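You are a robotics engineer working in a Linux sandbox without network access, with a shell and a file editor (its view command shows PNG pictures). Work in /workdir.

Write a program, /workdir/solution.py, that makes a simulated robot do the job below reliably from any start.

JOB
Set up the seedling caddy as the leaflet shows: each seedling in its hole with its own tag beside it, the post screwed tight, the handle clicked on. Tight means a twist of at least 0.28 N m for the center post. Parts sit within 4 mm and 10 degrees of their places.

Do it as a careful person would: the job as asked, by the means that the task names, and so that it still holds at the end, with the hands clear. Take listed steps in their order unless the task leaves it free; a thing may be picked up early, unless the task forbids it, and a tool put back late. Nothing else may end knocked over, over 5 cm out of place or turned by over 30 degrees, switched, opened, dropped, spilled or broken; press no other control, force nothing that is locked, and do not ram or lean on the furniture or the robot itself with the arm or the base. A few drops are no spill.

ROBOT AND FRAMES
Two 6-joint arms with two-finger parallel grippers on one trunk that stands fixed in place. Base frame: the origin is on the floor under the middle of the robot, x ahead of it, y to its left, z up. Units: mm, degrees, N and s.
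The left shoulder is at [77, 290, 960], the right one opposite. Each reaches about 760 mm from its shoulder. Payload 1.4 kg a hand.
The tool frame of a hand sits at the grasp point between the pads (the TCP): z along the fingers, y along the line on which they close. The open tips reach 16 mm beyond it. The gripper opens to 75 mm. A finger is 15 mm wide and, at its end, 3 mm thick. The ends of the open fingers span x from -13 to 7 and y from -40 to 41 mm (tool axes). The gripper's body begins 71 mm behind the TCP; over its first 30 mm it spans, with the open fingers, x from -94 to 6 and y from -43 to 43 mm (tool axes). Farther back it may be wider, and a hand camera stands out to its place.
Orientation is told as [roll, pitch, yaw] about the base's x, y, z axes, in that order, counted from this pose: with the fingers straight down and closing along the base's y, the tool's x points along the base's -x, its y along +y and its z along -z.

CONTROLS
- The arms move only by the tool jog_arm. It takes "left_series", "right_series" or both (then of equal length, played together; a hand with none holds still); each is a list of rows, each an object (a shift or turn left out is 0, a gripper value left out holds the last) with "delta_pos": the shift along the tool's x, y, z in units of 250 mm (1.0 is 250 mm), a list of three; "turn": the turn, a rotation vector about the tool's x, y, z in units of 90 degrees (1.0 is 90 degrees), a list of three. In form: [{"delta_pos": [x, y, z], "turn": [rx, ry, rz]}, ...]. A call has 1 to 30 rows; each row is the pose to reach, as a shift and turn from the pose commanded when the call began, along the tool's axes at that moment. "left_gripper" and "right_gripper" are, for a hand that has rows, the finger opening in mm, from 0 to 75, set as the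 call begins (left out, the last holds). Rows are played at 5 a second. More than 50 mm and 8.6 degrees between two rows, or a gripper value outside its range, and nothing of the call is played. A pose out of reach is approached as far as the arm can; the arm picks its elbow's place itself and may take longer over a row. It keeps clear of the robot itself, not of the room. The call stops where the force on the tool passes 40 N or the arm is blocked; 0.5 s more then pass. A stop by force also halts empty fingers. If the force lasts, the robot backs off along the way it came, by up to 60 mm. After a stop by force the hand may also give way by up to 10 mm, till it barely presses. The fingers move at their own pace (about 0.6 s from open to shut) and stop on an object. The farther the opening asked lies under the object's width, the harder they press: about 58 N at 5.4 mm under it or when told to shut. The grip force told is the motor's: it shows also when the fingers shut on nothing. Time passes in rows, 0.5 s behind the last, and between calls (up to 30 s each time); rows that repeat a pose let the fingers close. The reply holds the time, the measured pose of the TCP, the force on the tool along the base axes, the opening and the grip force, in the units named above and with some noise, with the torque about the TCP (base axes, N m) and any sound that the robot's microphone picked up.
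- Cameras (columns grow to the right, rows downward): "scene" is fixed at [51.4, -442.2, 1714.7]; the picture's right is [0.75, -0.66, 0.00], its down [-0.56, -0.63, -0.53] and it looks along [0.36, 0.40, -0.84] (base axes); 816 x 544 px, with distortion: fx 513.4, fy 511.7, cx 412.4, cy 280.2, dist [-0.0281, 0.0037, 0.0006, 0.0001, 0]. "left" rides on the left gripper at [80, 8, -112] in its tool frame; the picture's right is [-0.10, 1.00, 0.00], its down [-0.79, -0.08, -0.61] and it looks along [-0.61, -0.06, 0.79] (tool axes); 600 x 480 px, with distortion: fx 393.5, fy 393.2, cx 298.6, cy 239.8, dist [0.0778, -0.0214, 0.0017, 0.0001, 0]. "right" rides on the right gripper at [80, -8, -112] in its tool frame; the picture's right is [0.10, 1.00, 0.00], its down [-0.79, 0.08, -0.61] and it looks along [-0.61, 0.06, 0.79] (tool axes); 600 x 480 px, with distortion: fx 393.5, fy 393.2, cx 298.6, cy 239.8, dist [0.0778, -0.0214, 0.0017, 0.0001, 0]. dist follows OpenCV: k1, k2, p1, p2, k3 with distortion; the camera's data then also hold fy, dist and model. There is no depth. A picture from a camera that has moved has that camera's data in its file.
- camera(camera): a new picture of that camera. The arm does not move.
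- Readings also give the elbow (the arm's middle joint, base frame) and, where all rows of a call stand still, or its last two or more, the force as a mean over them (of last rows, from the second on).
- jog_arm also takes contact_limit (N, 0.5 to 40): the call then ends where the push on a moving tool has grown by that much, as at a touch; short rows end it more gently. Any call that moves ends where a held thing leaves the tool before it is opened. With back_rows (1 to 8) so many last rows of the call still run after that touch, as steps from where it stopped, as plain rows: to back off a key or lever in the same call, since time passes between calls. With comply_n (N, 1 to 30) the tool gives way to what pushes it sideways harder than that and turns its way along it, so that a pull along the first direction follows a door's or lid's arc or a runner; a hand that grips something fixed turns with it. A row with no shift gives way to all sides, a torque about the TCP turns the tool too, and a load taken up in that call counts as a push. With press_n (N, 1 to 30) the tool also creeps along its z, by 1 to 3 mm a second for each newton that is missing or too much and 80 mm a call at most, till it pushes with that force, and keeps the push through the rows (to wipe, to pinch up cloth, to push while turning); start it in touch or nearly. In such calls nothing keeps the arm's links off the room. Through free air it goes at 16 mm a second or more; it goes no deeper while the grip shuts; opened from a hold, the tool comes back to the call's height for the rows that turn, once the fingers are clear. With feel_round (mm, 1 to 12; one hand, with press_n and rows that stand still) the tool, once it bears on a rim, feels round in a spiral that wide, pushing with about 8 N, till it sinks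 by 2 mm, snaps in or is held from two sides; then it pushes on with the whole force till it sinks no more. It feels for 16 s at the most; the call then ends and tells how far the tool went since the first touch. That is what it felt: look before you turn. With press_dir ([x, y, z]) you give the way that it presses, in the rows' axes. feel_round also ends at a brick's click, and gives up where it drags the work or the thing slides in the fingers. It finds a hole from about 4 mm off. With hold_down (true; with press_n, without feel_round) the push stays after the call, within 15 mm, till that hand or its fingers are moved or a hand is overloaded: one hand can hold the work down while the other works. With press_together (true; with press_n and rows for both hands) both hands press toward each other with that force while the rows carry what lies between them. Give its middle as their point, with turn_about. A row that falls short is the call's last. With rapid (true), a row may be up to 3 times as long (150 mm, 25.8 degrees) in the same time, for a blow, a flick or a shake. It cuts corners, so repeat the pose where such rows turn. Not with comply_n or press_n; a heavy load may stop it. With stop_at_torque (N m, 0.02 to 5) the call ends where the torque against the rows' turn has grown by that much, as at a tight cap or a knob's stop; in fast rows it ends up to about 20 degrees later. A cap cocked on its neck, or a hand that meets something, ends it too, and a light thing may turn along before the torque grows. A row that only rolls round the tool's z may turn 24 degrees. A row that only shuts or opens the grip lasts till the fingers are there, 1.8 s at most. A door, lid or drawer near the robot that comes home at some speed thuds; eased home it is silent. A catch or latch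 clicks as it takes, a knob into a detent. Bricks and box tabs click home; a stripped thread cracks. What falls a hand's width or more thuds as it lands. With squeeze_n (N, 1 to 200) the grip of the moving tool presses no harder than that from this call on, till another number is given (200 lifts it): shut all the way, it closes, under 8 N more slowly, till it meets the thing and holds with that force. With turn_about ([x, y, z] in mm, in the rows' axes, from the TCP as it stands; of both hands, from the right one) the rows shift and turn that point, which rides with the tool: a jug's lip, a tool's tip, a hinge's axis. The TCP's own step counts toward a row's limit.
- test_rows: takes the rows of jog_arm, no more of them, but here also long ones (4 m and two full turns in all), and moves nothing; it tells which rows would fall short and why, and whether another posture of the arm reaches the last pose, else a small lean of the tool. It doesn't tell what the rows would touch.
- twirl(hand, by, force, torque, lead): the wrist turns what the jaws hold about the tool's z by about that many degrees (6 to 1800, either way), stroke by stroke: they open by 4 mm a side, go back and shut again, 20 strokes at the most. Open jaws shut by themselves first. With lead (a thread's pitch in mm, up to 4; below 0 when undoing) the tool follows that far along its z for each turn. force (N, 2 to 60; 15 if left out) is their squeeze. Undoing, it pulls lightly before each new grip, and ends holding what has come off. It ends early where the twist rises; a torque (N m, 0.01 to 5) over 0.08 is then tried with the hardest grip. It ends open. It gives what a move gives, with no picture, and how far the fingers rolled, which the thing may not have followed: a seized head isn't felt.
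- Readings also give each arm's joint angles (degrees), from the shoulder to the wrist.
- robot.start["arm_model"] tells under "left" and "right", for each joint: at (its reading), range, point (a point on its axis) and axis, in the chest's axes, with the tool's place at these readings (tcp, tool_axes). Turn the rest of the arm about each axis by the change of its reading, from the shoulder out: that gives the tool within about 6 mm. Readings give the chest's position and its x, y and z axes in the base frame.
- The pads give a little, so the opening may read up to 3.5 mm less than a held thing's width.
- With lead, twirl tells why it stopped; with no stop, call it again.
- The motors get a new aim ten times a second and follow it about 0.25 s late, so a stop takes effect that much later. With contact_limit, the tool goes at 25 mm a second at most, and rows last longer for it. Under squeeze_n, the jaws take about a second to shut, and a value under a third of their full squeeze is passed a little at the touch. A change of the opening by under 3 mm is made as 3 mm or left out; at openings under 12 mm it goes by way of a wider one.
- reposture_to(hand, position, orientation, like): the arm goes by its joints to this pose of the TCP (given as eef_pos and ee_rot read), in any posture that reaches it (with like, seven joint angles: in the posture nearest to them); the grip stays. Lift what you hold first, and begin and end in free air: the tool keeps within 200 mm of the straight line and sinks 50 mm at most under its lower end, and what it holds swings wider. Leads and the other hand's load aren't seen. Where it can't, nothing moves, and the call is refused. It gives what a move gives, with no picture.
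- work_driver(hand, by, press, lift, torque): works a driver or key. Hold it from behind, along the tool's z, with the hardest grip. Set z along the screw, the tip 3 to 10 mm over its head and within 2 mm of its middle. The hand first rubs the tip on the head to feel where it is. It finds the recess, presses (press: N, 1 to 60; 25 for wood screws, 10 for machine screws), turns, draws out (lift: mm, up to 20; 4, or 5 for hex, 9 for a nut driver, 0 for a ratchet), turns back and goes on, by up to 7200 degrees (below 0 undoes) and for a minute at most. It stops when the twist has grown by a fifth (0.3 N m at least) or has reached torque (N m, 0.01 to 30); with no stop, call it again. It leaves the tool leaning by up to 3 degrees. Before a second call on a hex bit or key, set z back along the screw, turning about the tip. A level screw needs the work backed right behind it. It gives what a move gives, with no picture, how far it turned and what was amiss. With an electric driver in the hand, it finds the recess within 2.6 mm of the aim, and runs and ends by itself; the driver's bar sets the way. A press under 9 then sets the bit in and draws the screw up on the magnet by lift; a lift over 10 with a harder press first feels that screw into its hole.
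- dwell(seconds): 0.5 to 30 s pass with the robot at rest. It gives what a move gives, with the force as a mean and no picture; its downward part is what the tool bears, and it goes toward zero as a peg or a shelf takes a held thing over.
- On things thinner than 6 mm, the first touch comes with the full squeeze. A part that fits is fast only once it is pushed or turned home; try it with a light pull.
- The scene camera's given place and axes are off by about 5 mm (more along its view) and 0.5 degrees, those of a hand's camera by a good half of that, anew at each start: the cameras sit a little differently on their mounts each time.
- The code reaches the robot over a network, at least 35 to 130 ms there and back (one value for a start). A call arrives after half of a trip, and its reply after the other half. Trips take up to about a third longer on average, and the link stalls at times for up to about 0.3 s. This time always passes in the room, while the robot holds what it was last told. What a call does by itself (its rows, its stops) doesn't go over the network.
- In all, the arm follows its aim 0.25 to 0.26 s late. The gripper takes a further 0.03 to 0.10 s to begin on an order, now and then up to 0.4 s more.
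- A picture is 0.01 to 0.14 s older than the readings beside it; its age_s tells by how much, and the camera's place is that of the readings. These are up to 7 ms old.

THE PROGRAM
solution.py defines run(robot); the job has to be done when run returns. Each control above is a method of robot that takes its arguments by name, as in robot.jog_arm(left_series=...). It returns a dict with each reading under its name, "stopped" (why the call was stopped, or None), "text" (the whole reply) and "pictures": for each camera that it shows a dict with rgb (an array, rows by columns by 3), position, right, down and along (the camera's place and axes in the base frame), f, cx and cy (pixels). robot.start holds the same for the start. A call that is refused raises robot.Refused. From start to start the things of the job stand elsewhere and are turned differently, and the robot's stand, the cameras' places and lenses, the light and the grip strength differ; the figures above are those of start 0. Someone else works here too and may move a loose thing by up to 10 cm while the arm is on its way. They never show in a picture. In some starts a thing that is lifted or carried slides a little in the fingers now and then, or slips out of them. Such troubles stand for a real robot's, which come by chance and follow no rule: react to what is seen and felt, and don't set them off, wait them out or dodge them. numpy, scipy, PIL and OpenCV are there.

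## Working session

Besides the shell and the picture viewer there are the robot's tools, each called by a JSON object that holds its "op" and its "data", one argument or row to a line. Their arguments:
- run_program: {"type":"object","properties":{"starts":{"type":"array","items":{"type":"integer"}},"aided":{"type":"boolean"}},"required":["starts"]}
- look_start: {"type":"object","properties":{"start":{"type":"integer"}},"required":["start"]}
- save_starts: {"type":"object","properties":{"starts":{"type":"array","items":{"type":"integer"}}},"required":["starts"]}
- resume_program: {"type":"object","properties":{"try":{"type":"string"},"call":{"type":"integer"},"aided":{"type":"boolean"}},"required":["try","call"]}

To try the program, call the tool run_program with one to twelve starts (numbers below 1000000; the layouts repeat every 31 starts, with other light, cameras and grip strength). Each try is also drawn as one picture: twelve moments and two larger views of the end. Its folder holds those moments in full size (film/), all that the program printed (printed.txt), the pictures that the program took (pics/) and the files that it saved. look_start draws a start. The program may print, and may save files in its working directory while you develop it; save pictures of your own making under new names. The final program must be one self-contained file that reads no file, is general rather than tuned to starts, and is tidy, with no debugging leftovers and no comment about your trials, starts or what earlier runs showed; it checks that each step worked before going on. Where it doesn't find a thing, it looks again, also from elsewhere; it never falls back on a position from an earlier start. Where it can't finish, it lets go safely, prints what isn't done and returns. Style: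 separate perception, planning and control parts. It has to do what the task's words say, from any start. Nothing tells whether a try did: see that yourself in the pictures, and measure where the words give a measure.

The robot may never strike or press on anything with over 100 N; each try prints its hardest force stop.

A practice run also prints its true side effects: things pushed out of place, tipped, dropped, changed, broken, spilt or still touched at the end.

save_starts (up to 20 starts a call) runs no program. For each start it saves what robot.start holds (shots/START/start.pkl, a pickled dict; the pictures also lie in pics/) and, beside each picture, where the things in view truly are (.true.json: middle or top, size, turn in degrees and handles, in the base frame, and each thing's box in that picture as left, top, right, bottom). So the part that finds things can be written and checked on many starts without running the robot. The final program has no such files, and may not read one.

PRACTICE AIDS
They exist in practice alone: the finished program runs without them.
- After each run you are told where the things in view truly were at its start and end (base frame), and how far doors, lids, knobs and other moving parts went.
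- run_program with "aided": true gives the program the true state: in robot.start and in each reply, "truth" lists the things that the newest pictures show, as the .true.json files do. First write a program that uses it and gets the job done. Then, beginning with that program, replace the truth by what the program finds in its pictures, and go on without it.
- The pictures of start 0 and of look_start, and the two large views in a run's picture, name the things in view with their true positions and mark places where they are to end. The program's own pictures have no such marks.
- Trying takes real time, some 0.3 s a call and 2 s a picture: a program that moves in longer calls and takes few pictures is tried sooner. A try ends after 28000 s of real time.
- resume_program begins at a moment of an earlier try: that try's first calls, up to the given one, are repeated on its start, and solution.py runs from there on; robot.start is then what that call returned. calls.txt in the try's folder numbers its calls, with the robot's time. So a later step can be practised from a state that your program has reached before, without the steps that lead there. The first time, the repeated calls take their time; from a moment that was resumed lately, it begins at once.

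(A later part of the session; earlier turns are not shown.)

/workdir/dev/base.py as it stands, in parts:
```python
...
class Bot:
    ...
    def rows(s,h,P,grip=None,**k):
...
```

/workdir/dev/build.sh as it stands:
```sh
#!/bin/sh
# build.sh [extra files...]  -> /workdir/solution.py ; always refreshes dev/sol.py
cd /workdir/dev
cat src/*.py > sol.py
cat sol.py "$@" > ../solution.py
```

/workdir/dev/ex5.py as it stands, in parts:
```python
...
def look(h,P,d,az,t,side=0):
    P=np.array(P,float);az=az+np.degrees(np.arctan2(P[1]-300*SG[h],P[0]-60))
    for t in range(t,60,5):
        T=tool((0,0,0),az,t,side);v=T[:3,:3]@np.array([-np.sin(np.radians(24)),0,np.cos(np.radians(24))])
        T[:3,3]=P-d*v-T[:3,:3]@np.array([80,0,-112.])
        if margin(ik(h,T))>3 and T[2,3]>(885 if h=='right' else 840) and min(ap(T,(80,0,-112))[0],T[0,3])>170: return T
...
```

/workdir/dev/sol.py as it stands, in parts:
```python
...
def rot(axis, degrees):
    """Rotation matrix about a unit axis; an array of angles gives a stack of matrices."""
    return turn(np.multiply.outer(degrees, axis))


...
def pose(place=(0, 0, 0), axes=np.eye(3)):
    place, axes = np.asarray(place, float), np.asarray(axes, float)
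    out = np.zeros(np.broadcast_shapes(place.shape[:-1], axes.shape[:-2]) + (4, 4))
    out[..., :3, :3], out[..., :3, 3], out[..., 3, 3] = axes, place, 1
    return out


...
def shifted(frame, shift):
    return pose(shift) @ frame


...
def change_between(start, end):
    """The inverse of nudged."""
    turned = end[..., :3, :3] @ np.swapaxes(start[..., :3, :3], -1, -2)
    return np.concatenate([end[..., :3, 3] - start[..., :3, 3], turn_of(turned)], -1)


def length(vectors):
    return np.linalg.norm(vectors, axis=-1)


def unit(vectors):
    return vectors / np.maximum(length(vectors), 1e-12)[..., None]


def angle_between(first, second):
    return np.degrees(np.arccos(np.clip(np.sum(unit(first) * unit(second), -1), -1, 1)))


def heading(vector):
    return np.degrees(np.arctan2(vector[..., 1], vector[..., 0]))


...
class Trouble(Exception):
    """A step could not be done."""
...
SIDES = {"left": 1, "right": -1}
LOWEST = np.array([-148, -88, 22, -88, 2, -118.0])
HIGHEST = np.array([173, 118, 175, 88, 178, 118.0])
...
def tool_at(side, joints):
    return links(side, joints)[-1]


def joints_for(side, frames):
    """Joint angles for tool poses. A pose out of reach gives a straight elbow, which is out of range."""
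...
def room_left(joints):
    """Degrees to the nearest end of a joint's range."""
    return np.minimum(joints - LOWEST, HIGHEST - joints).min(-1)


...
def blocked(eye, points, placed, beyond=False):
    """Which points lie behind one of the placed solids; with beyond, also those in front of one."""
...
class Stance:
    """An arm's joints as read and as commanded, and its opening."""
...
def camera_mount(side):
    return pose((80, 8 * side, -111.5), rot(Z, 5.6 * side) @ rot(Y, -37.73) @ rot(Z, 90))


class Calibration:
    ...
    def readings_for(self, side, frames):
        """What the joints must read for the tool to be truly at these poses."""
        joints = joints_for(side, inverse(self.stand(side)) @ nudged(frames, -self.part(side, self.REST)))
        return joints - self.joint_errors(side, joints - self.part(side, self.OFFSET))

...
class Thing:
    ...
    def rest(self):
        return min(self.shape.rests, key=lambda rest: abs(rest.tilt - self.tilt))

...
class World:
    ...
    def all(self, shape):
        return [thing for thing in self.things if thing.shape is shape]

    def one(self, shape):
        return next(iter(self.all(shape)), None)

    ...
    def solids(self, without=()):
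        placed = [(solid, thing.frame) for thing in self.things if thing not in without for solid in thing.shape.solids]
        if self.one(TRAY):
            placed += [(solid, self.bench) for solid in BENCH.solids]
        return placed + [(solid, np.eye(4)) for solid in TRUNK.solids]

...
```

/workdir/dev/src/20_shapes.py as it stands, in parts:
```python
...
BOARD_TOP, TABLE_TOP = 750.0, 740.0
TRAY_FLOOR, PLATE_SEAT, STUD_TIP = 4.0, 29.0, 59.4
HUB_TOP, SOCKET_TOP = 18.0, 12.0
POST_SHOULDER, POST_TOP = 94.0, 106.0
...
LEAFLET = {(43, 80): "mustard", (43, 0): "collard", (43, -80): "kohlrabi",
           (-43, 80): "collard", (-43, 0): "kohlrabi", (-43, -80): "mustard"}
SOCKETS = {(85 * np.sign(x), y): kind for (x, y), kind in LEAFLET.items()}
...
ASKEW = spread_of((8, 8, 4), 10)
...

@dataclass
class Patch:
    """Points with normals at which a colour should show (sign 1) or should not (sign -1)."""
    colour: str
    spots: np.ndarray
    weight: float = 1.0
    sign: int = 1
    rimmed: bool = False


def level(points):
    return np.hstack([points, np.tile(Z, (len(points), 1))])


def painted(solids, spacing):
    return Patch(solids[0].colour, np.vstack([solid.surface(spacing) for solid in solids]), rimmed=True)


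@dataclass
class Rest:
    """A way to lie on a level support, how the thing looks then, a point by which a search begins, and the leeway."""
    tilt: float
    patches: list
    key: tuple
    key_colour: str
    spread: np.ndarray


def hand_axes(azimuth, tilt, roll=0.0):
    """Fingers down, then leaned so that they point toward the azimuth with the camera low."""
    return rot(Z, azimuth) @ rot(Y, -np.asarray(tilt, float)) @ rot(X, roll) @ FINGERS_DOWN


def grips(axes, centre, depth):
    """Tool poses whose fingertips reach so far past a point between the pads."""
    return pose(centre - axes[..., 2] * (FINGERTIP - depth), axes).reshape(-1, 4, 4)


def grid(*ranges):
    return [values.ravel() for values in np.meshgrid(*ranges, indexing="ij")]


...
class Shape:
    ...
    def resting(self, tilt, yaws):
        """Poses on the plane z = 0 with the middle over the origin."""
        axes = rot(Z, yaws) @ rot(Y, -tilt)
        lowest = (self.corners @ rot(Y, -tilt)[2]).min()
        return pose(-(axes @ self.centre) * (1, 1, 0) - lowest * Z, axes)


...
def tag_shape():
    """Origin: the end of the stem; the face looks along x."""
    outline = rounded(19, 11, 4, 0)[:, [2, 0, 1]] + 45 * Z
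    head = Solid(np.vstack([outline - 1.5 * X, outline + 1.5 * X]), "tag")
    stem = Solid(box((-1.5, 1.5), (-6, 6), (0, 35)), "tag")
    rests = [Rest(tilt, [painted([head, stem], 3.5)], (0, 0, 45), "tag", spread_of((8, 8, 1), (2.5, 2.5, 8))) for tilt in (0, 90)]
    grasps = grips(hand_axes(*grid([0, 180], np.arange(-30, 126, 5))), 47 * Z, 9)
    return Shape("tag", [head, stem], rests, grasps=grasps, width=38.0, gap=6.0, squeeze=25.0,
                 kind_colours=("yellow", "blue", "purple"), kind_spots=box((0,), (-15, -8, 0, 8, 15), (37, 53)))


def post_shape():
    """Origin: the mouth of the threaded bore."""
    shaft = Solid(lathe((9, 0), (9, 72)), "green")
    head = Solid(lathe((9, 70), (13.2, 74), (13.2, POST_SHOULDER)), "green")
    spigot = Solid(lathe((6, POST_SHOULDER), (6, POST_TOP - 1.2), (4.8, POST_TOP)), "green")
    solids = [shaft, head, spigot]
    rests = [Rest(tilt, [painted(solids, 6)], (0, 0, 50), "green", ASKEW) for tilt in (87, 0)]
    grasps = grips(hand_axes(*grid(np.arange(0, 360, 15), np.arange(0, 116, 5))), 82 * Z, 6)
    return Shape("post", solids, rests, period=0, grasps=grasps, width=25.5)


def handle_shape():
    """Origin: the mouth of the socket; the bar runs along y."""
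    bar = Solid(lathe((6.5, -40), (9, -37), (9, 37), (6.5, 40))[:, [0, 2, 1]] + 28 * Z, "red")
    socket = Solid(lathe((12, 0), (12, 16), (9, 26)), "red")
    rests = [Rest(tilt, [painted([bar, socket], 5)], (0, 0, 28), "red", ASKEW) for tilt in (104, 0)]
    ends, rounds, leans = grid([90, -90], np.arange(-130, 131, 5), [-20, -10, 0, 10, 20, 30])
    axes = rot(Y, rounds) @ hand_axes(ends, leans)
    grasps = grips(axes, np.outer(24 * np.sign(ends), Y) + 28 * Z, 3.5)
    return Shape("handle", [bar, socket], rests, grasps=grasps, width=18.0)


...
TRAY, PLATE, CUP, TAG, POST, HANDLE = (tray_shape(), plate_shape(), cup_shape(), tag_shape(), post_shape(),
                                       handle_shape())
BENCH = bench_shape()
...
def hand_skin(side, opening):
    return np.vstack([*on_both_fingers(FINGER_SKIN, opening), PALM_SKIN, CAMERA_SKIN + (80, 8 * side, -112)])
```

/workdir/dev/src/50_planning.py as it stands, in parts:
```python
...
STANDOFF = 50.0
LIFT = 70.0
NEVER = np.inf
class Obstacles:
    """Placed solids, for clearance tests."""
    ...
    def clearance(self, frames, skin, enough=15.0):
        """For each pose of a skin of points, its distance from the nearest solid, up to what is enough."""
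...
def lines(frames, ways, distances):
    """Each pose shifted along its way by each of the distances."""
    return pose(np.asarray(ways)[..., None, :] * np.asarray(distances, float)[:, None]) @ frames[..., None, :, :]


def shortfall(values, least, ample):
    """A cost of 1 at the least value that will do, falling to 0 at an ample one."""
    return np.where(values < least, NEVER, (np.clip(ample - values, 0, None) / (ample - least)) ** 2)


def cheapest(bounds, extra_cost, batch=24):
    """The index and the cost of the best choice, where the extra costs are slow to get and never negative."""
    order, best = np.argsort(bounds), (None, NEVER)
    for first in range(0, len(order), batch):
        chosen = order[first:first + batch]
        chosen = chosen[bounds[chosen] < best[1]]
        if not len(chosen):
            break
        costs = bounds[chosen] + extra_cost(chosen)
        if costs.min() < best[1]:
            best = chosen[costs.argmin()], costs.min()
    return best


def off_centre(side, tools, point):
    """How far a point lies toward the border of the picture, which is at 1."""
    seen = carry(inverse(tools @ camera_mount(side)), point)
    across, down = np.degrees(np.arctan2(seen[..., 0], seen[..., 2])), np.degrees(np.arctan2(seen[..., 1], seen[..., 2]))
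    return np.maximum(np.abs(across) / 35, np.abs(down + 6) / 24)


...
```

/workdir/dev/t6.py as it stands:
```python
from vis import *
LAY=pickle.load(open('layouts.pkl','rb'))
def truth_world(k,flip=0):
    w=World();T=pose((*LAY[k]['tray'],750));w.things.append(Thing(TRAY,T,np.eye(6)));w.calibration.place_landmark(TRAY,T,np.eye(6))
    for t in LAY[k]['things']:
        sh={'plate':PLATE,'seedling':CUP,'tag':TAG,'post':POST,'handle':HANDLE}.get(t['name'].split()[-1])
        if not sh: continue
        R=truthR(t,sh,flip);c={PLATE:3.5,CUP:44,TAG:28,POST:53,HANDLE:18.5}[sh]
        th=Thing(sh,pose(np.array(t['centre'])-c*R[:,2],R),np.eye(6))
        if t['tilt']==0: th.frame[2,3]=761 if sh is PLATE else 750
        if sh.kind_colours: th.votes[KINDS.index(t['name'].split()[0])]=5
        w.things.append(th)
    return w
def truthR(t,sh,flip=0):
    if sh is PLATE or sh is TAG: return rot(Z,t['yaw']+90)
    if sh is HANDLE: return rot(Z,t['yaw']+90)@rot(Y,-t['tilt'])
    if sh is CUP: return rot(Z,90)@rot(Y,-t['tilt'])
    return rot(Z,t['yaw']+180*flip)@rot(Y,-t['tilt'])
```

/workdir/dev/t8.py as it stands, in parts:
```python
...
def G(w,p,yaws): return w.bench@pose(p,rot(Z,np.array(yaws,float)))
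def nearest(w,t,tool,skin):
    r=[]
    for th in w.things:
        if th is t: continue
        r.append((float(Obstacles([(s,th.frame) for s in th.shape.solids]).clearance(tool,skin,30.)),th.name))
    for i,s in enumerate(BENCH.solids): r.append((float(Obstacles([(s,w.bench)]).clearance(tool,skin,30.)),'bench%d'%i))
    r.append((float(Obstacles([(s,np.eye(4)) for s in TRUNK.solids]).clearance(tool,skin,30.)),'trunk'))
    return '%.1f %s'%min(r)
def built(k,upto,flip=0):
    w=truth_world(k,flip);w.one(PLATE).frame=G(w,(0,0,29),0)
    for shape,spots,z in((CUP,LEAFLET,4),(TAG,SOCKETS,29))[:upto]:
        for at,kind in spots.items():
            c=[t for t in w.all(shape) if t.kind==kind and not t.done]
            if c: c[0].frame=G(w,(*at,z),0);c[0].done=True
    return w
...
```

```bash
cd /workdir/dev/src; python3 - <<'E'
s=open('50_planning.py').read()
a=s.index('@dataclass\nclass Transfer')
s=s[:a]+'''@dataclass
class Berth:
    """A place for a thing: its equally good poses in the bench's frame, and the lift at which it comes free there."""
    shape: Shape
    poses: np.ndarray
    depth: float = 0.0
    kind: str = None

    @classmethod
    def upright(cls, shape, place, depth, kind=None):
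        return cls(shape, pose(place, rot(Z, np.arange(0, 360, shape.period or 15.0))), depth, kind)

    def miss(self, bench, frame):
        """How far a pose is from the berth, in mm and degrees."""
        poses = bench @ self.poses
        angle = length(change_between(poses, frame)[:, 3:]).min() if self.shape.period else angle_between(
            poses[0, :3, 2], frame[:3, 2])
        return length(carry(poses[0], self.shape.centre) - carry(frame, self.shape.centre)), angle


PLATE_BERTH = Berth.upright(PLATE, PLATE_SEAT * Z, STUD_TIP - PLATE_SEAT + 4)
CUP_BERTHS = [Berth.upright(CUP, (*at, TRAY_FLOOR), PLATE_SEAT - TRAY_FLOOR, kind) for at, kind in LEAFLET.items()]
TAG_BERTHS = [Berth.upright(TAG, (*at, PLATE_SEAT), SOCKET_TOP, kind) for at, kind in SOCKETS.items()]
POST_BERTH = Berth.upright(POST, (PLATE_SEAT + HUB_TOP) * Z, STUD_TIP - PLATE_SEAT - HUB_TOP)
HANDLE_BERTH = Berth.upright(HANDLE, (PLATE_SEAT + HUB_TOP + POST_SHOULDER) * Z, POST_TOP - POST_SHOULDER)


@dataclass
class Transfer:
    """One carry: the arm, the tool in the thing's frame, where it ends, and the open hand's way at each end."""
    side: int
    grasp: np.ndarray
    berth: Berth
    goal: np.ndarray
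    way_in: np.ndarray
    way_out: np.ndarray
    cost: float


class Station:
    """Rates the tool poses at which one arm takes a thing up or sets it down."""
    WAYS = np.array([0.0, 0.5, 1.0])

    def __init__(self, planner, side, thing):
        self.planner, self.side, self.shape = planner, side, thing.shape
        self.obstacles = Obstacles(planner.world.solids(without=[thing]))
        self.open_hand = hand_skin(side, self.shape.width + 2 * self.shape.gap)
        self.extremes = self.open_hand[ConvexHull(self.open_hand).vertices]
        self.known = {}

    def bound(self, frames, grasps):
        """For each pose of the thing and each grasp, the cost that follows from the floor and the arm's posture."""
        tools = frames[..., None, :, :] @ grasps
        floors = carry(frames, self.shape.corners)[..., 2].min(-1, keepdims=True)
        costs = (angle_between(tools[..., :3, 2], -Z) / 50) ** 2
        usable = (tools[..., 2, :3] @ self.extremes.T).min(-1) + tools[..., 2, 3] > floors - 100 * (floors > BOARD_TOP + 40)
        costs[~usable] = NEVER
        costs[usable] += 3 * shortfall(self.planner.room(self.side, lines(tools[usable], Z, (0, LIFT))).min(-1), 3, 20)
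        return costs

    def rate(self, frame, grasp):
        """The cost of how tight it is there, and the best way for the open hand to come or go."""
        tool = frame @ grasp
        key = np.round(tool[:3] * (30, 30, 30, 1)).astype(int).tobytes()
        if key not in self.known:
            self.known[key] = self.examine(frame, tool)
        return self.known[key]

    def examine(self, frame, tool):
        if self.obstacles.clearance(tool, self.open_hand, 2.0) < 1.5:
            return NEVER, Z
        ways = unit(np.outer(self.WAYS, Z) - np.outer(1 - self.WAYS, tool[:3, 2]))
        stops = lines(tool, ways, (0, 8, 18, 32, STANDOFF))
        gaps = self.obstacles.clearance(stops, self.open_hand, 12.0)
        own = Obstacles([(solid, frame) for solid in self.shape.solids]).clearance(stops, self.open_hand, 4.0)
        costs = 4 * shortfall(gaps.min(1), 1.5, 9) + shortfall(gaps[:, -1], 4, 12) + shortfall(own.min(1), 1, 4)
        costs += shortfall(self.planner.room(self.side, stops).min(1), 2, 8)
        costs += 2 * np.clip(off_centre(self.side, stops[:, -1], carry(frame, self.shape.centre)) - 0.5, 0, 1) ** 2
        rise = self.obstacles.clearance(lines(tool, Z, (15, 35, LIFT)), hand_skin(self.side, self.shape.width), 8.0)
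        return costs.min() + 2 * shortfall(rise.min(), 1.5, 8), ways[costs.argmin()]


class Errand:
    """Plans how one thing gets to a berth: in one carry, or in two with a new grasp between them."""
    EASY, REGRASP = 5.0, 3.0

    def __init__(self, planner, thing):
        self.world, self.thing, self.grasps = planner.world, thing, thing.shape.grasps
        self.stations = [Station(planner, side, thing) for side in SIDES.values()]

    def plan(self, berth):
        """The first carry, with the cost of the whole errand; None if there is no way."""
        direct = self.carry(self.thing.frame, berth)
        if direct and direct.cost < self.EASY:
            return direct
        plans = [plan for plan in (direct, self.relay(berth)) if plan]
        return min(plans, key=lambda plan: plan.cost, default=None)

    def carry(self, start, berth):
        plans, goals = [], self.world.bench @ berth.poses
        for station in self.stations:
            first = station.bound(start, self.grasps)
            grasps = self.grasps[first < NEVER]
            if not len(grasps):
                continue

            def tightness(index):
                goal, grasp = divmod(index, len(grasps))
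                cost = station.rate(start, grasps[grasp])[0]
                return cost + station.rate(goals[goal], grasps[grasp])[0] if cost < NEVER else NEVER

            index, cost = cheapest((first[first < NEVER] + station.bound(goals, grasps)).ravel(), tightness)
            if cost < NEVER:
                goal, grasp = divmod(index, len(grasps))
                ways = [station.rate(frame, grasps[grasp])[1] for frame in (start, goals[goal])]
                plans.append(Transfer(station.side, grasps[grasp], berth, berth.poses[goal], *ways, cost))
        return min(plans, key=lambda plan: plan.cost, default=None)

    def relay(self, berth):
        stopovers, bench = self.stopovers(berth), self.world.bench
        if not stopovers:
            return None
        between = [station.bound(bench @ np.array([stop.poses[0] for stop in stopovers]), self.grasps)
                   for station in self.stations]
        bounds = sum(np.min([(costs + station.bound(ends, self.grasps).min(0)).min(1)
                             for station, costs in zip(self.stations, between)], 0)
                     for ends in (self.thing.frame[None], bench @ berth.poses))
        firsts = {}

        def excess(index):
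            first = firsts[index] = self.carry(self.thing.frame, stopovers[index])
            second = first and self.carry(bench @ first.goal, berth)
            return first.cost + second.cost - bounds[index] if second else NEVER

        index, cost = cheapest(bounds, excess, patience=25)
        if cost == NEVER:
            return None
        firsts[index].cost = cost + self.REGRASP
        return firsts[index]

    def stopovers(self, berth):
        """A tag can wait in a free socket, the other things in a free place on the board."""
        shape, bench, obstacles = self.thing.shape, self.world.bench, self.stations[0].obstacles
        if shape is TAG:
            return [other for other in TAG_BERTHS if other is not berth
                    and all(other.miss(bench, tag.frame)[0] > 25 for tag in self.world.all(TAG))]
        x, y = grid(np.arange(-130, 91, 55), np.arange(-360, 361, 60))
        places = np.column_stack([x, y, 0 * x])
        spots, standing = carry(bench, places)[:, None, :2], obstacles.high[:, 2] > BOARD_TOP + 2
        gaps = length(spots - np.clip(spots, obstacles.low[standing, :2], obstacles.high[standing, :2])).min(1)
        poses = shape.resting(shape.rests[0].tilt, np.arange(0, 360, 30.0))
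        return [Berth(shape, shifted(laid, place)[None]) for place in places[gaps > shape.radius + 20] for laid in poses]


class Planner:
    MARGIN = 22.0
    RAISING = np.array([0, -1, 0, 1, 0, 0])
    SIGHT = rot(Y, -24) @ Z

    def __init__(self, world):
        self.world, self.calibration = world, world.calibration

    def room(self, side, tools):
        return room_left(self.calibration.readings_for(side, tools))

    def tools(self, side, joints):
        return self.calibration.tool(Stance(side, joints, joints, 0))

    def park(self, side):
        return joints_for(side, pose((258, 473 * side, 1000), hand_axes(40 * side, 10)))

    def route(self, side, start, end, skin, without=()):
        """Corners of a clear way between two sets of joint readings, raised as little as will do."""
        obstacles = Obstacles(self.world.solids(without))
        at_ends = obstacles.clearance(self.tools(side, np.array([start, end])), skin, self.MARGIN)
        best = (-NEVER, None)
        for rises in sorted(itertools.product((0, 4, 9, 15, 23, 33), repeat=2), key=sum):
            raised = np.array([start, end]) + np.outer(rises, self.RAISING)
            corners = np.array([start, *np.clip(raised, np.minimum(raised, LOWEST + 3), np.maximum([start, end], HIGHEST - 3)), end])
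            tools = self.tools(side, subdivided(side, corners, 14, 4))
            run = np.concatenate([[0], np.cumsum(length(np.diff(tools[:, :3, 3], axis=0)))])
            needed = np.minimum(self.MARGIN, np.minimum(at_ends[0] + run / 4, at_ends[1] + (run[-1] - run) / 4) - 2)
            gaps = obstacles.clearance(tools, skin, self.MARGIN)
            if np.all(gaps >= needed):
                return corners
            best = max(best, ((gaps - np.minimum(needed, 8)).min(), corners), key=lambda pair: pair[0])
        if best[0] < 0:
            raise Trouble("the hand has no clear way")
        return best[1]

    def lookout(self, side, target, distance, earlier=(), floor=BOARD_TOP, without=()):
        """A tool pose from which the camera sees a point, unlike the earlier camera places; None if there is none."""
        axes = hand_axes(*grid(np.arange(-180, 180, 15), np.arange(-30, 61, 7.5)))
        eyes = target - distance * axes @ self.SIGHT
        tools = pose(eyes - axes @ camera_mount(side)[:3, 3], axes)
        costs = 2 * shortfall(self.room(side, tools), 4, 25) + (angle_between(eyes - target, Z) / 45) ** 2
        costs += np.where(tools[:, 2, 3] < floor, NEVER, 0)
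        for eye in earlier:
            costs += 2 * shortfall(angle_between(eyes - target, eye - target), -1, 35)
        placed = self.world.solids(without)
        obstacles, skin = Obstacles(self.world.solids()), hand_skin(side, 75)

        def hindrance(index):
            hidden = blocked(eyes[index], target + 12 * np.array([X, -X, Y, -Y, Z]), placed).mean()
            return 3 * hidden + shortfall(obstacles.clearance(tools[index], skin, 35.0), 20, 35)

        index, cost = cheapest(costs, hindrance)
        return tools[index] if cost < NEVER else None
'''
a=s.index('def cheapest');b=s.index('def off_centre')
s=s[:a]+'''def cheapest(bounds, extra_cost, patience=None):
    """The index and cost of the best choice, where extra costs are slow to get and never negative.

    With patience, only so many more choices are tried once one will do.
    """
    best, tried = (None, NEVER), 0
    for index in np.argsort(bounds):
        if bounds[index] >= best[1] or tried == patience:
            break
        tried += best[1] < NEVER
        best = min(best, (index, bounds[index] + extra_cost(index)), key=lambda pair: pair[1])
    return best


def subdivided(side, corners, shift, angle):
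    """Joint angles along straight lines through the corners, in steps of the tool no longer than given."""
    steps = [corners[:1]]
    for start, end in zip(corners, corners[1:]):
        tools = tool_at(side, np.linspace(start, end, 13))
        changes = change_between(tools[:-1], tools[1:])
        count = int(np.ceil(12 * max(length(changes[:, :3]).max() / shift, length(changes[:, 3:]).max() / angle)))
        steps.append(np.linspace(start, end, count + 1)[1:])
    return np.vstack(steps)


'''+s[b:]
open('50_planning.py','w').write(s)
s=open('20_shapes.py').read()
s=s.replace("np.arange(0, 116, 5))), 82 * Z, 6)","np.arange(-115, 116, 5))), 82 * Z, 6)")
open('20_shapes.py','w').write(s)
E
cd ..; ./build.sh; cat > t7.py <<'E'
from t6 import *
def show(w,p,start):
    a=angle_between((start@p.grasp)[:3,2],-Z);b=angle_between((w.bench@p.goal@p.grasp)[:3,2],-Z)
    return '%s%.1f(%d,%d)'%('LR'[p.side<0],p.cost,a,b)
def do(w,t,berth):
    out=[]
    for i in range(3):
        p=Errand(Planner(w),t).plan(berth)
        if p is None: out.append('NONE');break
        out.append(show(w,p,t.frame));t.frame=w.bench@p.goal
        if p.berth is berth: break
    t.frame=w.bench@berth.poses[0];t.done=True
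    return '>'.join(out)
for k in map(int,sys.argv[1:]) if sys.argv[1:] else range(31):
    t0=time.time();w=truth_world(k);out=[]
    for group in ([PLATE_BERTH],CUP_BERTHS,TAG_BERTHS,[POST_BERTH],[HANDLE_BERTH]):
        for b in group:
            c=[t for t in w.all(b.shape) if t.kind==b.kind and not t.done]
            if not c: out.append('?');continue
            twin=[o for o in group if o.kind==b.kind and o is not b]
            t=(max if not twin or b.poses[0,1,3]>twin[0].poses[0,1,3] else min)(c,key=lambda t:t.frame[1,3])
            out.append(do(w,t,b))
        out.append('|')
    print(k,LAY[k]['tray'],' '.join(out),'%.0fs'%(time.time()-t0),flush=True)
E
(timeout 550 python3 t7.py 0 2 4 6 > /tmp/a.txt 2>&1 &  timeout 550 python3 t7.py 7 1 12 24 > /tmp/b.txt 2>&1; wait; cat /tmp/a.txt /tmp/b.txt)
```

```text
0 (514, 80) L0.2(14,14) | R3.0(50,50) R1.4(39,39) R0.8(29,29) R1.4(39,39) R0.6(24,24) R0.2(14,14) | L0.7(29,29) R4.2(14,14)>L1.0(34,34) NONE L0.5(24,24) R0.5(24,24) R0.2(14,14) | NONE | NONE | 5s
2 (564, 80) L0.6(24,24) | NONE R2.4(50,50) R1.4(39,39) R1.7(45,45) R1.1(34,34) R0.6(24,24) | L1.8(39,39) NONE NONE L1.0(34,34) R1.0(34,34) R0.3(19,19) | L2.8(31,54) | NONE | 3s
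4 (414, 80) L0.1(0,0) | R1.3(34,34) R0.6(24,24) R0.2(14,14) R0.6(24,24) R0.1(9,9) R0.0(0,0) | L0.1(9,9) R3.2(4,4)>L0.2(14,14) R3.5(4,4)>L0.5(24,24) L0.1(9,9) R0.2(14,14) R0.0(4,4) | L2.9(16,70) | NONE | 2s
6 (414, 180) L0.1(0,0) | L0.8(29,29) L0.3(19,19) R0.7(24,24) L0.3(19,19) L0.0(0,0) R0.2(14,14) | L0.1(9,9) R3.4(14,14)>L0.1(9,9) R3.5(14,14)>L0.2(14,14) L0.0(0,0) L0.0(4,4) L0.1(9,9) | L2.7(21,65) | NONE | 4s
7 (564, -20) L1.0(34,34) | R2.0(45,45) R1.4(39,39) NONE R1.1(34,34) R0.4(19,19) R0.6(24,24) | NONE NONE R2.7(39,39) R0.7(29,29) R0.3(19,19) R0.1(9,9) | NONE | L7.5(10,99) | 5s
1 (514, 80) L0.5(19,19) | R4.8(50,50) R1.4(39,39) R4.7(20,65) R1.4(39,39) R0.6(24,24) R0.2(14,14) | L0.7(29,29) R4.2(14,14)>L1.0(34,34) NONE L0.5(24,24) R0.5(24,24) R0.2(14,14) | L2.9(27,59) | NONE | 4s
12 (564, 30) L0.8(29,29) | R8.6(59,59)>L0.8(29,29) R1.7(45,45) R1.4(39,39) R1.4(39,39) R0.8(29,29) R0.3(19,19) | L2.2(39,39) NONE NONE ? R0.5(24,24) R0.2(14,14) | L2.8(5,80) | L12.8(0,0)>L7.5(8,95) | 6s
24 (564, 80) L0.6(24,24) | R6.6(59,59)>L0.7(24,24) R2.4(50,50) NONE R1.7(45,45) L1.1(34,34) R0.6(24,24) | L1.8(39,39) NONE NONE L1.0(34,34) R1.0(34,34) R0.3(19,19) | L2.6(15,70) | L9.5(7,89) | 6s
```

```bash
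cd /workdir/dev; cat > t9.py <<'E'
from t8 import *
for k,at in ((0,(85,-80)),(2,(85,0)),(2,(85,-80)),(7,(85,80))):
    w=built(k,1);P=Planner(w);t=w.all(TAG)[0];print(k,at)
    for g in TAG.grasps[10:19]:
        b=G(w,(*at,29),0)@g
        print('  %.0f'%angle_between(b[:3,2],-Z),*['%s room %.0f lift %.0f back %.0f %s;'%('LR'[s<0],P.room(s,b),P.room(s,shifted(b,70*Z)),P.room(s,shifted(b,-50*b[:3,2])),nearest(w,t,b,hand_skin(s,50))) for s in (1,-1)])
E
python3 t9.py
```

```text
0 (85, -80)
  20 L room -8 lift -8 back -8 18.7 kohlrabi seedling; R room -8 lift -8 back -8 18.7 kohlrabi seedling;
  25 L room -8 lift -8 back -8 18.3 kohlrabi seedling; R room -8 lift -8 back -8 18.3 kohlrabi seedling;
  30 L room -8 lift -8 back -8 17.9 kohlrabi seedling; R room -8 lift -8 back -8 17.9 kohlrabi seedling;
  35 L room -0 lift -8 back 19 16.5 kohlrabi seedling; R room -0 lift -8 back 19 16.5 kohlrabi seedling;
  40 L room 23 lift 2 back 35 6.4 mustard seedling; R room 23 lift 2 back 35 6.4 mustard seedling;
  45 L room 36 lift 24 back 46 -4.9 mustard seedling; R room 36 lift 24 back 46 -4.9 mustard seedling;
  50 L room 45 lift 37 back 55 -12.1 mustard seedling; R room 45 lift 37 back 55 -12.1 mustard seedling;
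  55 L room 52 lift 46 back 58 -7.7 mustard seedling; R room 52 lift 46 back 58 -7.7 mustard seedling;
  60 L room 58 lift 54 back 55 -8.5 mustard seedling; R room 58 lift 54 back 55 -8.5 mustard seedling;
2 (85, 0)
  20 L room -8 lift -8 back -8 18.7 collard seedling; R room -8 lift -8 back -8 18.7 collard seedling;
  25 L room -8 lift -8 back -8 18.3 collard seedling; R room -8 lift -8 back -8 18.3 collard seedling;
  30 L room -8 lift -8 back -8 17.9 collard seedling; R room -8 lift -8 back -8 17.9 collard seedling;
  35 L room -8 lift -8 back 17 16.5 collard seedling; R room -8 lift -8 back -8 16.5 collard seedling;
  40 L room 21 lift -8 back 35 6.4 kohlrabi seedling; R room -8 lift -8 back -8 6.4 kohlrabi seedling;
  45 L room 34 lift 23 back 47 -4.9 kohlrabi seedling; R room -8 lift -8 back -8 -4.9 kohlrabi seedling;
  50 L room 44 lift 36 back 57 -12.1 kohlrabi seedling; R room -8 lift -8 back -8 -12.1 kohlrabi seedling;
  55 L room 52 lift 46 back 65 -7.7 kohlrabi seedling; R room -8 lift -8 back 11 -7.7 kohlrabi seedling;
  60 L room 59 lift 54 back 64 -8.5 kohlrabi seedling; R room -8 lift -8 back 27 -8.5 kohlrabi seedling;
2 (85, -80)
  20 L room -8 lift -8 back -8 18.7 kohlrabi seedling; R room -8 lift -8 back -8 18.7 kohlrabi seedling;
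  25 L room -8 lift -8 back -8 18.3 kohlrabi seedling; R room -8 lift -8 back -8 18.3 kohlrabi seedling;
  30 L room -8 lift -8 back -8 17.9 kohlrabi seedling; R room -8 lift -8 back -8 17.9 kohlrabi seedling;
  35 L room -8 lift -8 back -8 16.5 kohlrabi seedling; R room -8 lift -8 back -8 16.5 kohlrabi seedling;
  40 L room -8 lift -8 back -8 6.4 mustard seedling; R room -8 lift -8 back -8 6.4 mustard seedling;
  45 L room -8 lift -8 back 23 -4.9 mustard seedling; R room -8 lift -8 back 23 -4.9 mustard seedling;
  50 L room 18 lift -8 back 37 -12.1 mustard seedling; R room 18 lift -8 back 37 -12.1 mustard seedling;
  55 L room 31 lift 22 back 47 -7.7 mustard seedling; R room 31 lift 22 back 47 -7.7 mustard seedling;
  60 L room 40 lift 34 back 55 -8.5 mustard seedling; R room 40 lift 34 back 55 -8.5 mustard seedling;
7 (85, 80)
  20 L room -8 lift -8 back -8 18.7 mustard seedling; R room -8 lift -8 back -8 18.7 mustard seedling;
  25 L room -8 lift -8 back -8 18.3 mustard seedling; R room -8 lift -8 back -8 18.3 mustard seedling;
  30 L room -8 lift -8 back -8 17.9 mustard seedling; R room -8 lift -8 back -8 17.9 mustard seedling;
  35 L room -8 lift -8 back 6 16.5 mustard seedling; R room -8 lift -8 back -8 16.5 mustard seedling;
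  40 L room 12 lift -8 back 29 6.4 collard seedling; R room -8 lift -8 back -8 6.4 collard seedling;
  45 L room 29 lift 15 back 42 -4.9 collard seedling; R room -8 lift -8 back -8 -4.9 collard seedling;
  50 L room 40 lift 31 back 53 -12.1 collard seedling; R room -8 lift -8 back 3 -12.1 collard seedling;
  55 L room 48 lift 42 back 61 -7.7 collard seedling; R room -8 lift -8 back 25 -7.7 collard seedling;
  60 L room 55 lift 50 back 63 -8.5 collard seedling; R room 13 lift -8 back 36 -8.5 collard seedling;
```

```bash
cd /workdir/dev/src; python3 - <<'E'
s=open('50_planning.py').read()
a=s.index('class Errand');b=s.index('class Planner')
s=s[:a]+'''class Errand:
    """Plans how one thing gets to a berth: in one carry, or with stopovers at which it is grasped anew."""
    REGRASP, MOST_CARRIES = 3.0, 3

    def __init__(self, planner, thing, berth):
        self.world, self.thing, self.berth = planner.world, thing, berth
        self.stations = [Station(planner, side, thing) for side in SIDES.values()]
        self.holds = list(itertools.product(self.stations, thing.shape.grasps))

    def plan(self):
        """The first carry, with the cost of the whole errand; None if there is no way."""
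        direct = self.search([], NEVER)
        if direct and direct.cost < self.REGRASP + 2:
            return direct
        return self.search(self.stopovers(), direct.cost if direct else NEVER) or direct

    def search(self, stopovers, limit):
        """Takes the cheapest chain by the bounds and looks at it closely, till one bears the close look."""
        ends = [(None, None)] + [(berth, goal) for berth in (self.berth, *stopovers) for goal in berth.poses]
        frames = np.array([self.thing.frame] + [self.world.bench @ goal for _, goal in ends[1:]])
        costs = np.hstack([station.bound(frames, self.thing.shape.grasps) for station in self.stations])
        ways = {}
        while True:
            cost, chain = self.cheapest_chain(costs)
            if cost >= limit:
                return None
            if all(link in ways for link in chain):
                (station, grasp), end = self.holds[chain[0][1]], ends[chain[1][0]]
                return Transfer(station.side, grasp, *end, ways[chain[0]], ways[chain[1]], cost)
            for place, hold in set(chain) - set(ways):
                station, grasp = self.holds[hold]
                extra, ways[place, hold] = station.rate(frames[place], grasp)
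                costs[place, hold] += extra

    def cheapest_chain(self, costs):
        """The cost and the pairs of place and hold, from row 0 of the table to one of the berth's rows."""
        first_stop = 1 + len(self.berth.poses)
        waiting = np.where(np.arange(len(costs)) < first_stop, 0.0, NEVER)
        waiting[0], stages = NEVER, []
        for _ in range(self.MOST_CARRIES if first_stop < len(costs) else 1):
            open_rows = np.flatnonzero(waiting < NEVER)
            totals = costs[open_rows] + waiting[open_rows, None]
            onward = costs + totals.min(0)
            stages.append((onward.argmin(1), open_rows[totals.argmin(0)]))
            waiting[first_stop:] = onward[first_stop:].min(1) + self.REGRASP
        place, chain = 0, []
        for holds, places in reversed(stages):
            if not 0 < place < first_stop:
                chain += [(place, holds[place]), (places[holds[place]], holds[place])]
                place = chain[-1][0]
        return onward[0].min(), chain

    def stopovers(self):
        """Free holes and sockets, and free places on the board."""
        shape, bench, obstacles = self.thing.shape, self.world.bench, self.stations[0].obstacles
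        free = [Berth(shape, other.poses[::1 if shape.period else 6], other.depth) for other in CUP_BERTHS + TAG_BERTHS
                if other.shape is shape and other is not self.berth
                and all(other.miss(bench, thing.frame)[0] > 30 for thing in self.world.all(shape))]
        x, y = grid(np.arange(-150, 91, 60), np.arange(-360, 361, 60))
        places = np.column_stack([x, y, 0 * x])
        spots, standing = carry(bench, places)[:, None, :2], obstacles.high[:, 2] > BOARD_TOP + 2
        gaps = length(spots - np.clip(spots, obstacles.low[standing, :2], obstacles.high[standing, :2])).min(1)
        places = places[(gaps > shape.radius + 15) & (x > shape.radius - 195)]
        return free + [Berth(shape, shifted(shape.resting(rest.tilt, np.arange(0, 360, 30.0)), place))
                       for place in places[::1 + len(places) // 14] for rest in shape.rests if rest.steady]


'''+s[b:]
open('50_planning.py','w').write(s)
s=open('20_shapes.py').read()
s=s.replace("    spread: np.ndarray\n\n\ndef hand_axes","    spread: np.ndarray\n    steady: bool = True\n\n\ndef hand_axes")
s=s.replace('(2.5, 2.5, 8))) for tilt in (0, 90)]','(2.5, 2.5, 8)), False) for tilt in (0, 90)]')
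s=s.replace('"green", ASKEW) for tilt in (87, 0)]','"green", ASKEW, tilt > 0) for tilt in (87, 0)]')
s=s.replace('"red", ASKEW) for tilt in (104, 0)]','"red", ASKEW, tilt > 0) for tilt in (104, 0)]')
open('20_shapes.py','w').write(s)
E
cd ..; ./build.sh; sed -i 's/Errand(Planner(w),t).plan(berth)/Errand(Planner(w),t,berth).plan()/' t7.py
cat > t9.py <<'E'
from t8 import *
for k in (4,0,2):
    w=built(k,2);P=Planner(w);t=w.one(HANDLE);w.one(POST).frame=w.bench@POST_BERTH.poses[0]
    S=Station(P,1,t);g=HANDLE.grasps;b=S.bound(w.bench@HANDLE_BERTH.poses,g);b0=S.bound(t.frame,g)
    print(k,(b<NEVER).sum(1),(b0<NEVER).sum())
    ends, rounds, leans = grid([90, -90], np.arange(-130, 131, 5), [-20, -10, 0, 10, 20, 30])
    for e in (90,-90):
      for l in (-20,0,20):
        m=(ends==e)&(leans==l);print(e,l,'goal0',rounds[m&(b[0]<NEVER)][[0,-1]] if (m&(b[0]<NEVER)).any() else None,[r for r,gg in zip(rounds[m&(b[0]<NEVER)],g[m&(b[0]<NEVER)]) if S.rate(w.bench@HANDLE_BERTH.poses[0],gg)[0]<NEVER][::3],'pick',rounds[m&(b0<NEVER)],[r for r,gg in zip(rounds[m&(b0<NEVER)],g[m&(b0<NEVER)]) if S.rate(t.frame,gg)[0]<NEVER])
E
python3 t9.py | sed 's/np.int64//g'
```

```text
4 [147 147] 56
90 -20 goal0 [-80   5] [(-75), (-60), (-45), (-30), (-15), (0)] pick [ 95 100 105 110] [(100), (105)]
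90 0 goal0 [-80  -5] [(-80), (-65), (-10)] pick [ 90  95 100 105 110 115 120] [(95), (100), (105), (110), (115)]
90 20 goal0 [-85 -80] [] pick [ 95 100 105 110] [(100), (105)]
-90 -20 goal0 [-90 -30] [(-85), (-70), (-55), (-40)] pick [ 95 100 105 110] [(100), (105)]
-90 0 goal0 [-85 -15] [(-85), (-70), (-55), (-40), (-25)] pick [ 90  95 100 105 110 115 120] [(95), (100), (105), (110), (115)]
-90 20 goal0 [-85   0] [(-80), (-65), (-50), (-35), (-20), (-5)] pick [ 95 100 105 110] [(100), (105)]
0 [157 157] 37
90 -20 goal0 [-85  -5] [(-80), (-65), (-50), (-35), (-20), (-5)] pick [ 95 100 105 110] [(95), (100), (105)]
90 0 goal0 [-85 -15] [(-85), (-70), (-55), (-40), (-25)] pick [120] []
90 20 goal0 [-90 -65] [(-85), (-70)] pick [] []
-90 -20 goal0 [-95 -40] [(-90), (-75), (-60), (-45)] pick [ 95 100 105 110] [(100), (105)]
-90 0 goal0 [-90 -25] [(-90), (-75), (-60), (-45), (-30)] pick [ 90  95 100 105 110 115 120] [(95), (100), (105), (110), (115)]
-90 20 goal0 [-90 -15] [(-85), (-70), (-55), (-40), (-25)] pick [ 95 100 105 110] [(100), (105)]
2 [152 152] 51
90 -20 goal0 [-90 -15] [(-85), (-70), (-55), (-40), (-25)] pick [ 95 100 105 110] []
90 0 goal0 [-90 -20] [(-90), (-75), (-60), (-45), (-30)] pick [ 90  95 100 105 110 115 120] []
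90 20 goal0 [-90 -55] [(-90), (-75), (-60)] pick [ 95 100] []
-90 -20 goal0 [-100  -50] [(-95), (-80), (-65), (-50)] pick [ 95 100 105 110] []
-90 0 goal0 [-95 -35] [(-90), (-75), (-60), (-45)] pick [ 90  95 100 105 110 115 120] []
-90 20 goal0 [-90 -25] [(-90), (-75), (-60), (-45), (-30)] pick [ 95 100 105 110] []
```

```bash
cd /workdir/dev; python3 - <<'E'
s=open('src/50_planning.py').read()
s=s.replace("LIFT = 70.0","LIFT = 35.0")
s=s.replace("lines(tool, Z, (15, 35, LIFT))","lines(tool, Z, (15, LIFT))")
s=s.replace("HANDLE_BERTH = Berth.upright(","HANDLE_BERTH = Berth.upright(")
s=s.replace("POST_TOP - POST_SHOULDER)\n","POST_TOP - POST_SHOULDER)\nHANDLE_ANY_WAY = Berth(HANDLE, HANDLE_BERTH.poses[0] @ pose(axes=rot(Z, np.arange(0, 360, 10.0))), HANDLE_BERTH.depth)\n")
open('src/50_planning.py','w').write(s)
E
./build.sh; sed -i 's/\[HANDLE_BERTH\]/[HANDLE_ANY_WAY]/' t7.py;(timeout 550 python3 t7.py 0 2 4 6 > /tmp/a.txt 2>&1 &  timeout 550 python3 t7.py 7 1 12 24 > /tmp/b.txt 2>&1; wait; cat /tmp/a.txt /tmp/b.txt)
```

```text
0 (514, 80) L0.1(4,4) | R2.5(50,50) R1.4(39,39) R0.8(29,29) R1.1(34,34) R0.6(24,24) R0.2(14,14) | L0.5(24,24) R3.9(9,9)>L0.8(29,29) R2.0(39,39) L0.5(24,24) R0.4(19,19) R0.1(9,9) | NONE | NONE | 4s
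2 (564, 80) L0.4(19,19) | R4.8(34,34)>L0.6(24,24) R2.0(50,50) R1.4(39,39) R1.7(45,45) R1.1(34,34) R0.4(19,19) | L1.0(34,34) R5.5(14,14)>L2.3(39,39) NONE L1.0(34,34) R0.9(29,29) R0.2(14,14) | L2.7(31,54) | NONE | 4s
4 (414, 80) L0.1(0,0) | R1.1(34,34) R0.4(19,19) R0.1(9,9) R0.6(24,24) R0.1(9,9) R0.0(0,0) | L0.1(4,4) R3.1(0,0)>L0.1(9,9) R3.3(0,0)>L0.3(19,19) L0.0(4,4) R0.1(9,9) R0.0(0,0) | L2.9(16,70) | NONE | 4s
6 (414, 180) L0.1(0,0) | L0.8(29,29) L0.3(19,19) R0.6(24,24) L0.2(14,14) L0.0(0,0) R0.2(9,9) | L0.0(4,4) L4.8(24,24) L0.7(14,14) L0.0(0,0) L0.0(0,0) L0.0(4,4) | L2.7(21,65) | L12.5(0,0)>R7.2(8,95) | 6s
7 (564, -20) L0.8(29,29) | R1.7(45,45) R1.1(34,34) R8.5(24,24)>R1.4(40,39) R1.1(34,34) R0.3(19,19) R0.3(19,19) | NONE NONE R1.8(39,39) R0.7(29,29) R0.2(14,14) R0.1(9,9) | NONE | L7.4(4,100) | 5s
1 (514, 80) L0.4(19,19) | R4.2(50,50) R1.4(39,39) R4.3(20,65) R1.1(34,34) R0.6(24,24) R0.2(14,14) | L0.5(24,24) R3.9(9,9)>L0.8(29,29) R2.0(39,39) L0.5(24,24) R0.4(19,19) R0.1(9,9) | L2.9(27,59) | NONE | 3s
12 (564, 30) L0.6(24,24) | R3.3(50,50) R1.4(39,39) R1.1(34,34) R1.1(34,34) R0.6(24,24) R0.2(14,14) | L1.8(39,39) NONE NONE ? R0.4(19,19) R0.1(9,9) | L2.7(10,75) | L7.5(8,95) | 2s
24 (564, 80) L0.4(19,19) | R4.5(34,34)>L0.6(24,24) R2.0(50,50) NONE R1.7(45,45) L1.0(29,29) R0.4(19,19) | L1.0(34,34) R5.5(14,14)>L2.3(39,39) NONE L1.0(34,34) R0.9(29,29) R0.2(14,14) | L2.6(21,65) | L5.7(1,95) | 5s
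```

```bash
cd /workdir/dev; python3 - <<'E'
s=open('src/50_planning.py').read()
s=s.replace('''        self.obstacles = Obstacles(planner.world.solids(without=[thing]))
''','''        self.obstacles = Obstacles([(solid, shifted(frame, -self.GRAZE * Z) if solid in BENCH.solids[:2] else frame)
                                    for solid, frame in planner.world.solids(without=[thing])])
''')
s=s.replace("    WAYS = np.array([0.0, 0.5, 1.0])\n","    WAYS = np.array([0.0, 0.5, 1.0])\n    GRAZE = 9.0\n")
s=s.replace('''        usable = (tools[..., 2, :3] @ self.extremes.T).min(-1) + tools[..., 2, 3] > floors - 100 * (floors > BOARD_TOP + 40)
        costs[~usable] = NEVER
''','''        heights = tools[..., 2, :3] @ self.extremes.T + tools[..., 2, 3:] - np.minimum(floors, BOARD_TOP)[..., None]
        costs += 2 * shortfall((heights + 9 * (self.extremes[:, 2] > 0)).min(-1), 6, 12)
        usable = costs < NEVER
''')
open('src/50_planning.py','w').write(s)
s=open('src/20_shapes.py').read()
s=s.replace("28 * Z, 3.5)","28 * Z, 3)").replace("grasps=grasps, width=18.0)","grasps=grasps, width=18.0, gap=6.0)")
open('src/20_shapes.py','w').write(s)
E
./build.sh; cat > t9.py <<'E'
from t8 import *
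def why(k,sh,berth,upto,kind=None):
    w=built(k,upto);P=Planner(w);t=[t for t in w.all(sh) if t.tilt>30][0] if sh is not CUP else None
    if sh is CUP: w=truth_world(k);P=Planner(w);t=[t for t in w.all(sh) if t.tilt>30][0]
    if sh is HANDLE: w.one(POST).frame=w.bench@POST_BERTH.poses[0]
    print(k,t.name,t.middle,'heading %.0f tilt %.0f'%(heading(t.frame[:3,2]),t.tilt))
    for s in (1,-1):
        S=Station(P,s,t);g=sh.grasps;b0=S.bound(t.frame,g);ok=[i for i in np.flatnonzero(b0<NEVER) if S.rate(t.frame,g[i])[0]<NEVER]
        al=lambda I:sorted(set(np.round(angle_between(g[I,:3,2],-Z)*np.sign(-g[I,2,0]+1e-3)/5).astype(int)*5)) if len(I) else []
        print('  side',s,'pick',(b0<NEVER).sum(),len(ok),*al(ok))
        if not ok and (b0<NEVER).any(): print('    ',[nearest(w,t,t.frame@g[i],S.open_hand) for i in np.argsort(b0)[:6]])
        F=w.bench@berth.poses;b=S.bound(F,g);ok=[]
        for i in np.flatnonzero(b.min(0)<NEVER)[::1]:
            j=b[:,i].argmin()
            if S.rate(F[j],g[i])[0]<NEVER: ok.append(i)
        print('     place',*al(ok))
why(0,POST,POST_BERTH,2);why(7,POST,POST_BERTH,2);why(24,CUP,CUP_BERTHS[2],0);why(4,HANDLE,HANDLE_ANY_WAY,2);why(2,HANDLE,HANDLE_ANY_WAY,2)
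E
python3 t9.py
```

```text
0 post [308. 291. 757.] heading -45 tilt 99
  side 1 pick 47 10 75 80 85 90 95 100 105 110 115
     place -65 -60 -55 -50 -45 -40 -35 -30 -25 -20 -15 -10 15 20 25 30 35 40 45 50 55 60 65 70 75 80 85
  side -1 pick 8 0
     ['-12.0 tray', '-5.3 bench1', '-9.1 tray', '-5.3 bench1', '-4.9 bench1', '-4.4 bench1']
     place -65 -60 35 40 45 50 55 60 65 70 75 80 85 90
7 post [360. 196. 757.] heading 76 tilt 97
  side 1 pick 88 51 -115 -110 -105 -100 -95 -90 -85 -80 -75 -70 -65 -60 65 70 75 80 85 90 95 100 105 110 115
     place -60 -55 -45 -40 35 40 45 50 55 60 65 70 75 80 85 90
  side -1 pick 0 0
     place -60 -55 -50 -45 -40 -35 30 35 40 45 50 55 60 65 70 75 80 85 90
24 kohlrabi seedling [ 662.   -398.81  760.44] heading -90 tilt 80
  side 1 pick 0 0
     place 35 40 45 50 55
  side -1 pick 10 10 75 80 85 90 95 100 105 110 115 120
     place 40 45 50 55 60
4 handle [254.99 456.98 761.01] heading 51 tilt 104
  side 1 pick 125 101 -130 -125 -120 -115 -110 -105 -100 -95 -85 -80 75 80 85 90 95 100 105 110 115 120 125 130
     place -85 -80 -75 -70 -65 -60 -55 -50 -45 -40 -35 -30 -25 -20 -15 -10 0 5 10 15 20 25 30 35 40 45 50 55 60 65 70 75 80 85 90
  side -1 pick 0 0
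     place -85 -80 -75 -70 -65 -60 -55 -50 -45 -40 -35 -30 -25 -20 -15 -10 10 15 20 25 30 35 40 45 50 55 60 65 70 75 80 85 90
2 handle [348.98 442.   751.01] heading 1 tilt 104
  side 1 pick 112 56 -130 -125 -120 -115 -110 -105 -100 95 100 105 110 115 120 125 130
     place -95 -85 -80 -75 -70 -65 -60 -55 -50 -45 -40 -35 -30 -25 -20 -15 15 20 25 30 35 40 45 50 55 60 65 70 75 80 85 90 95
  side -1 pick 0 0
     place -105 -100 -95 -85 -80 -75 -70 -65 -60 -55 -50 -45 -40 -35 -30 35 40 45 50 55 60 65 70 75 80 85 90 95 100 105
```

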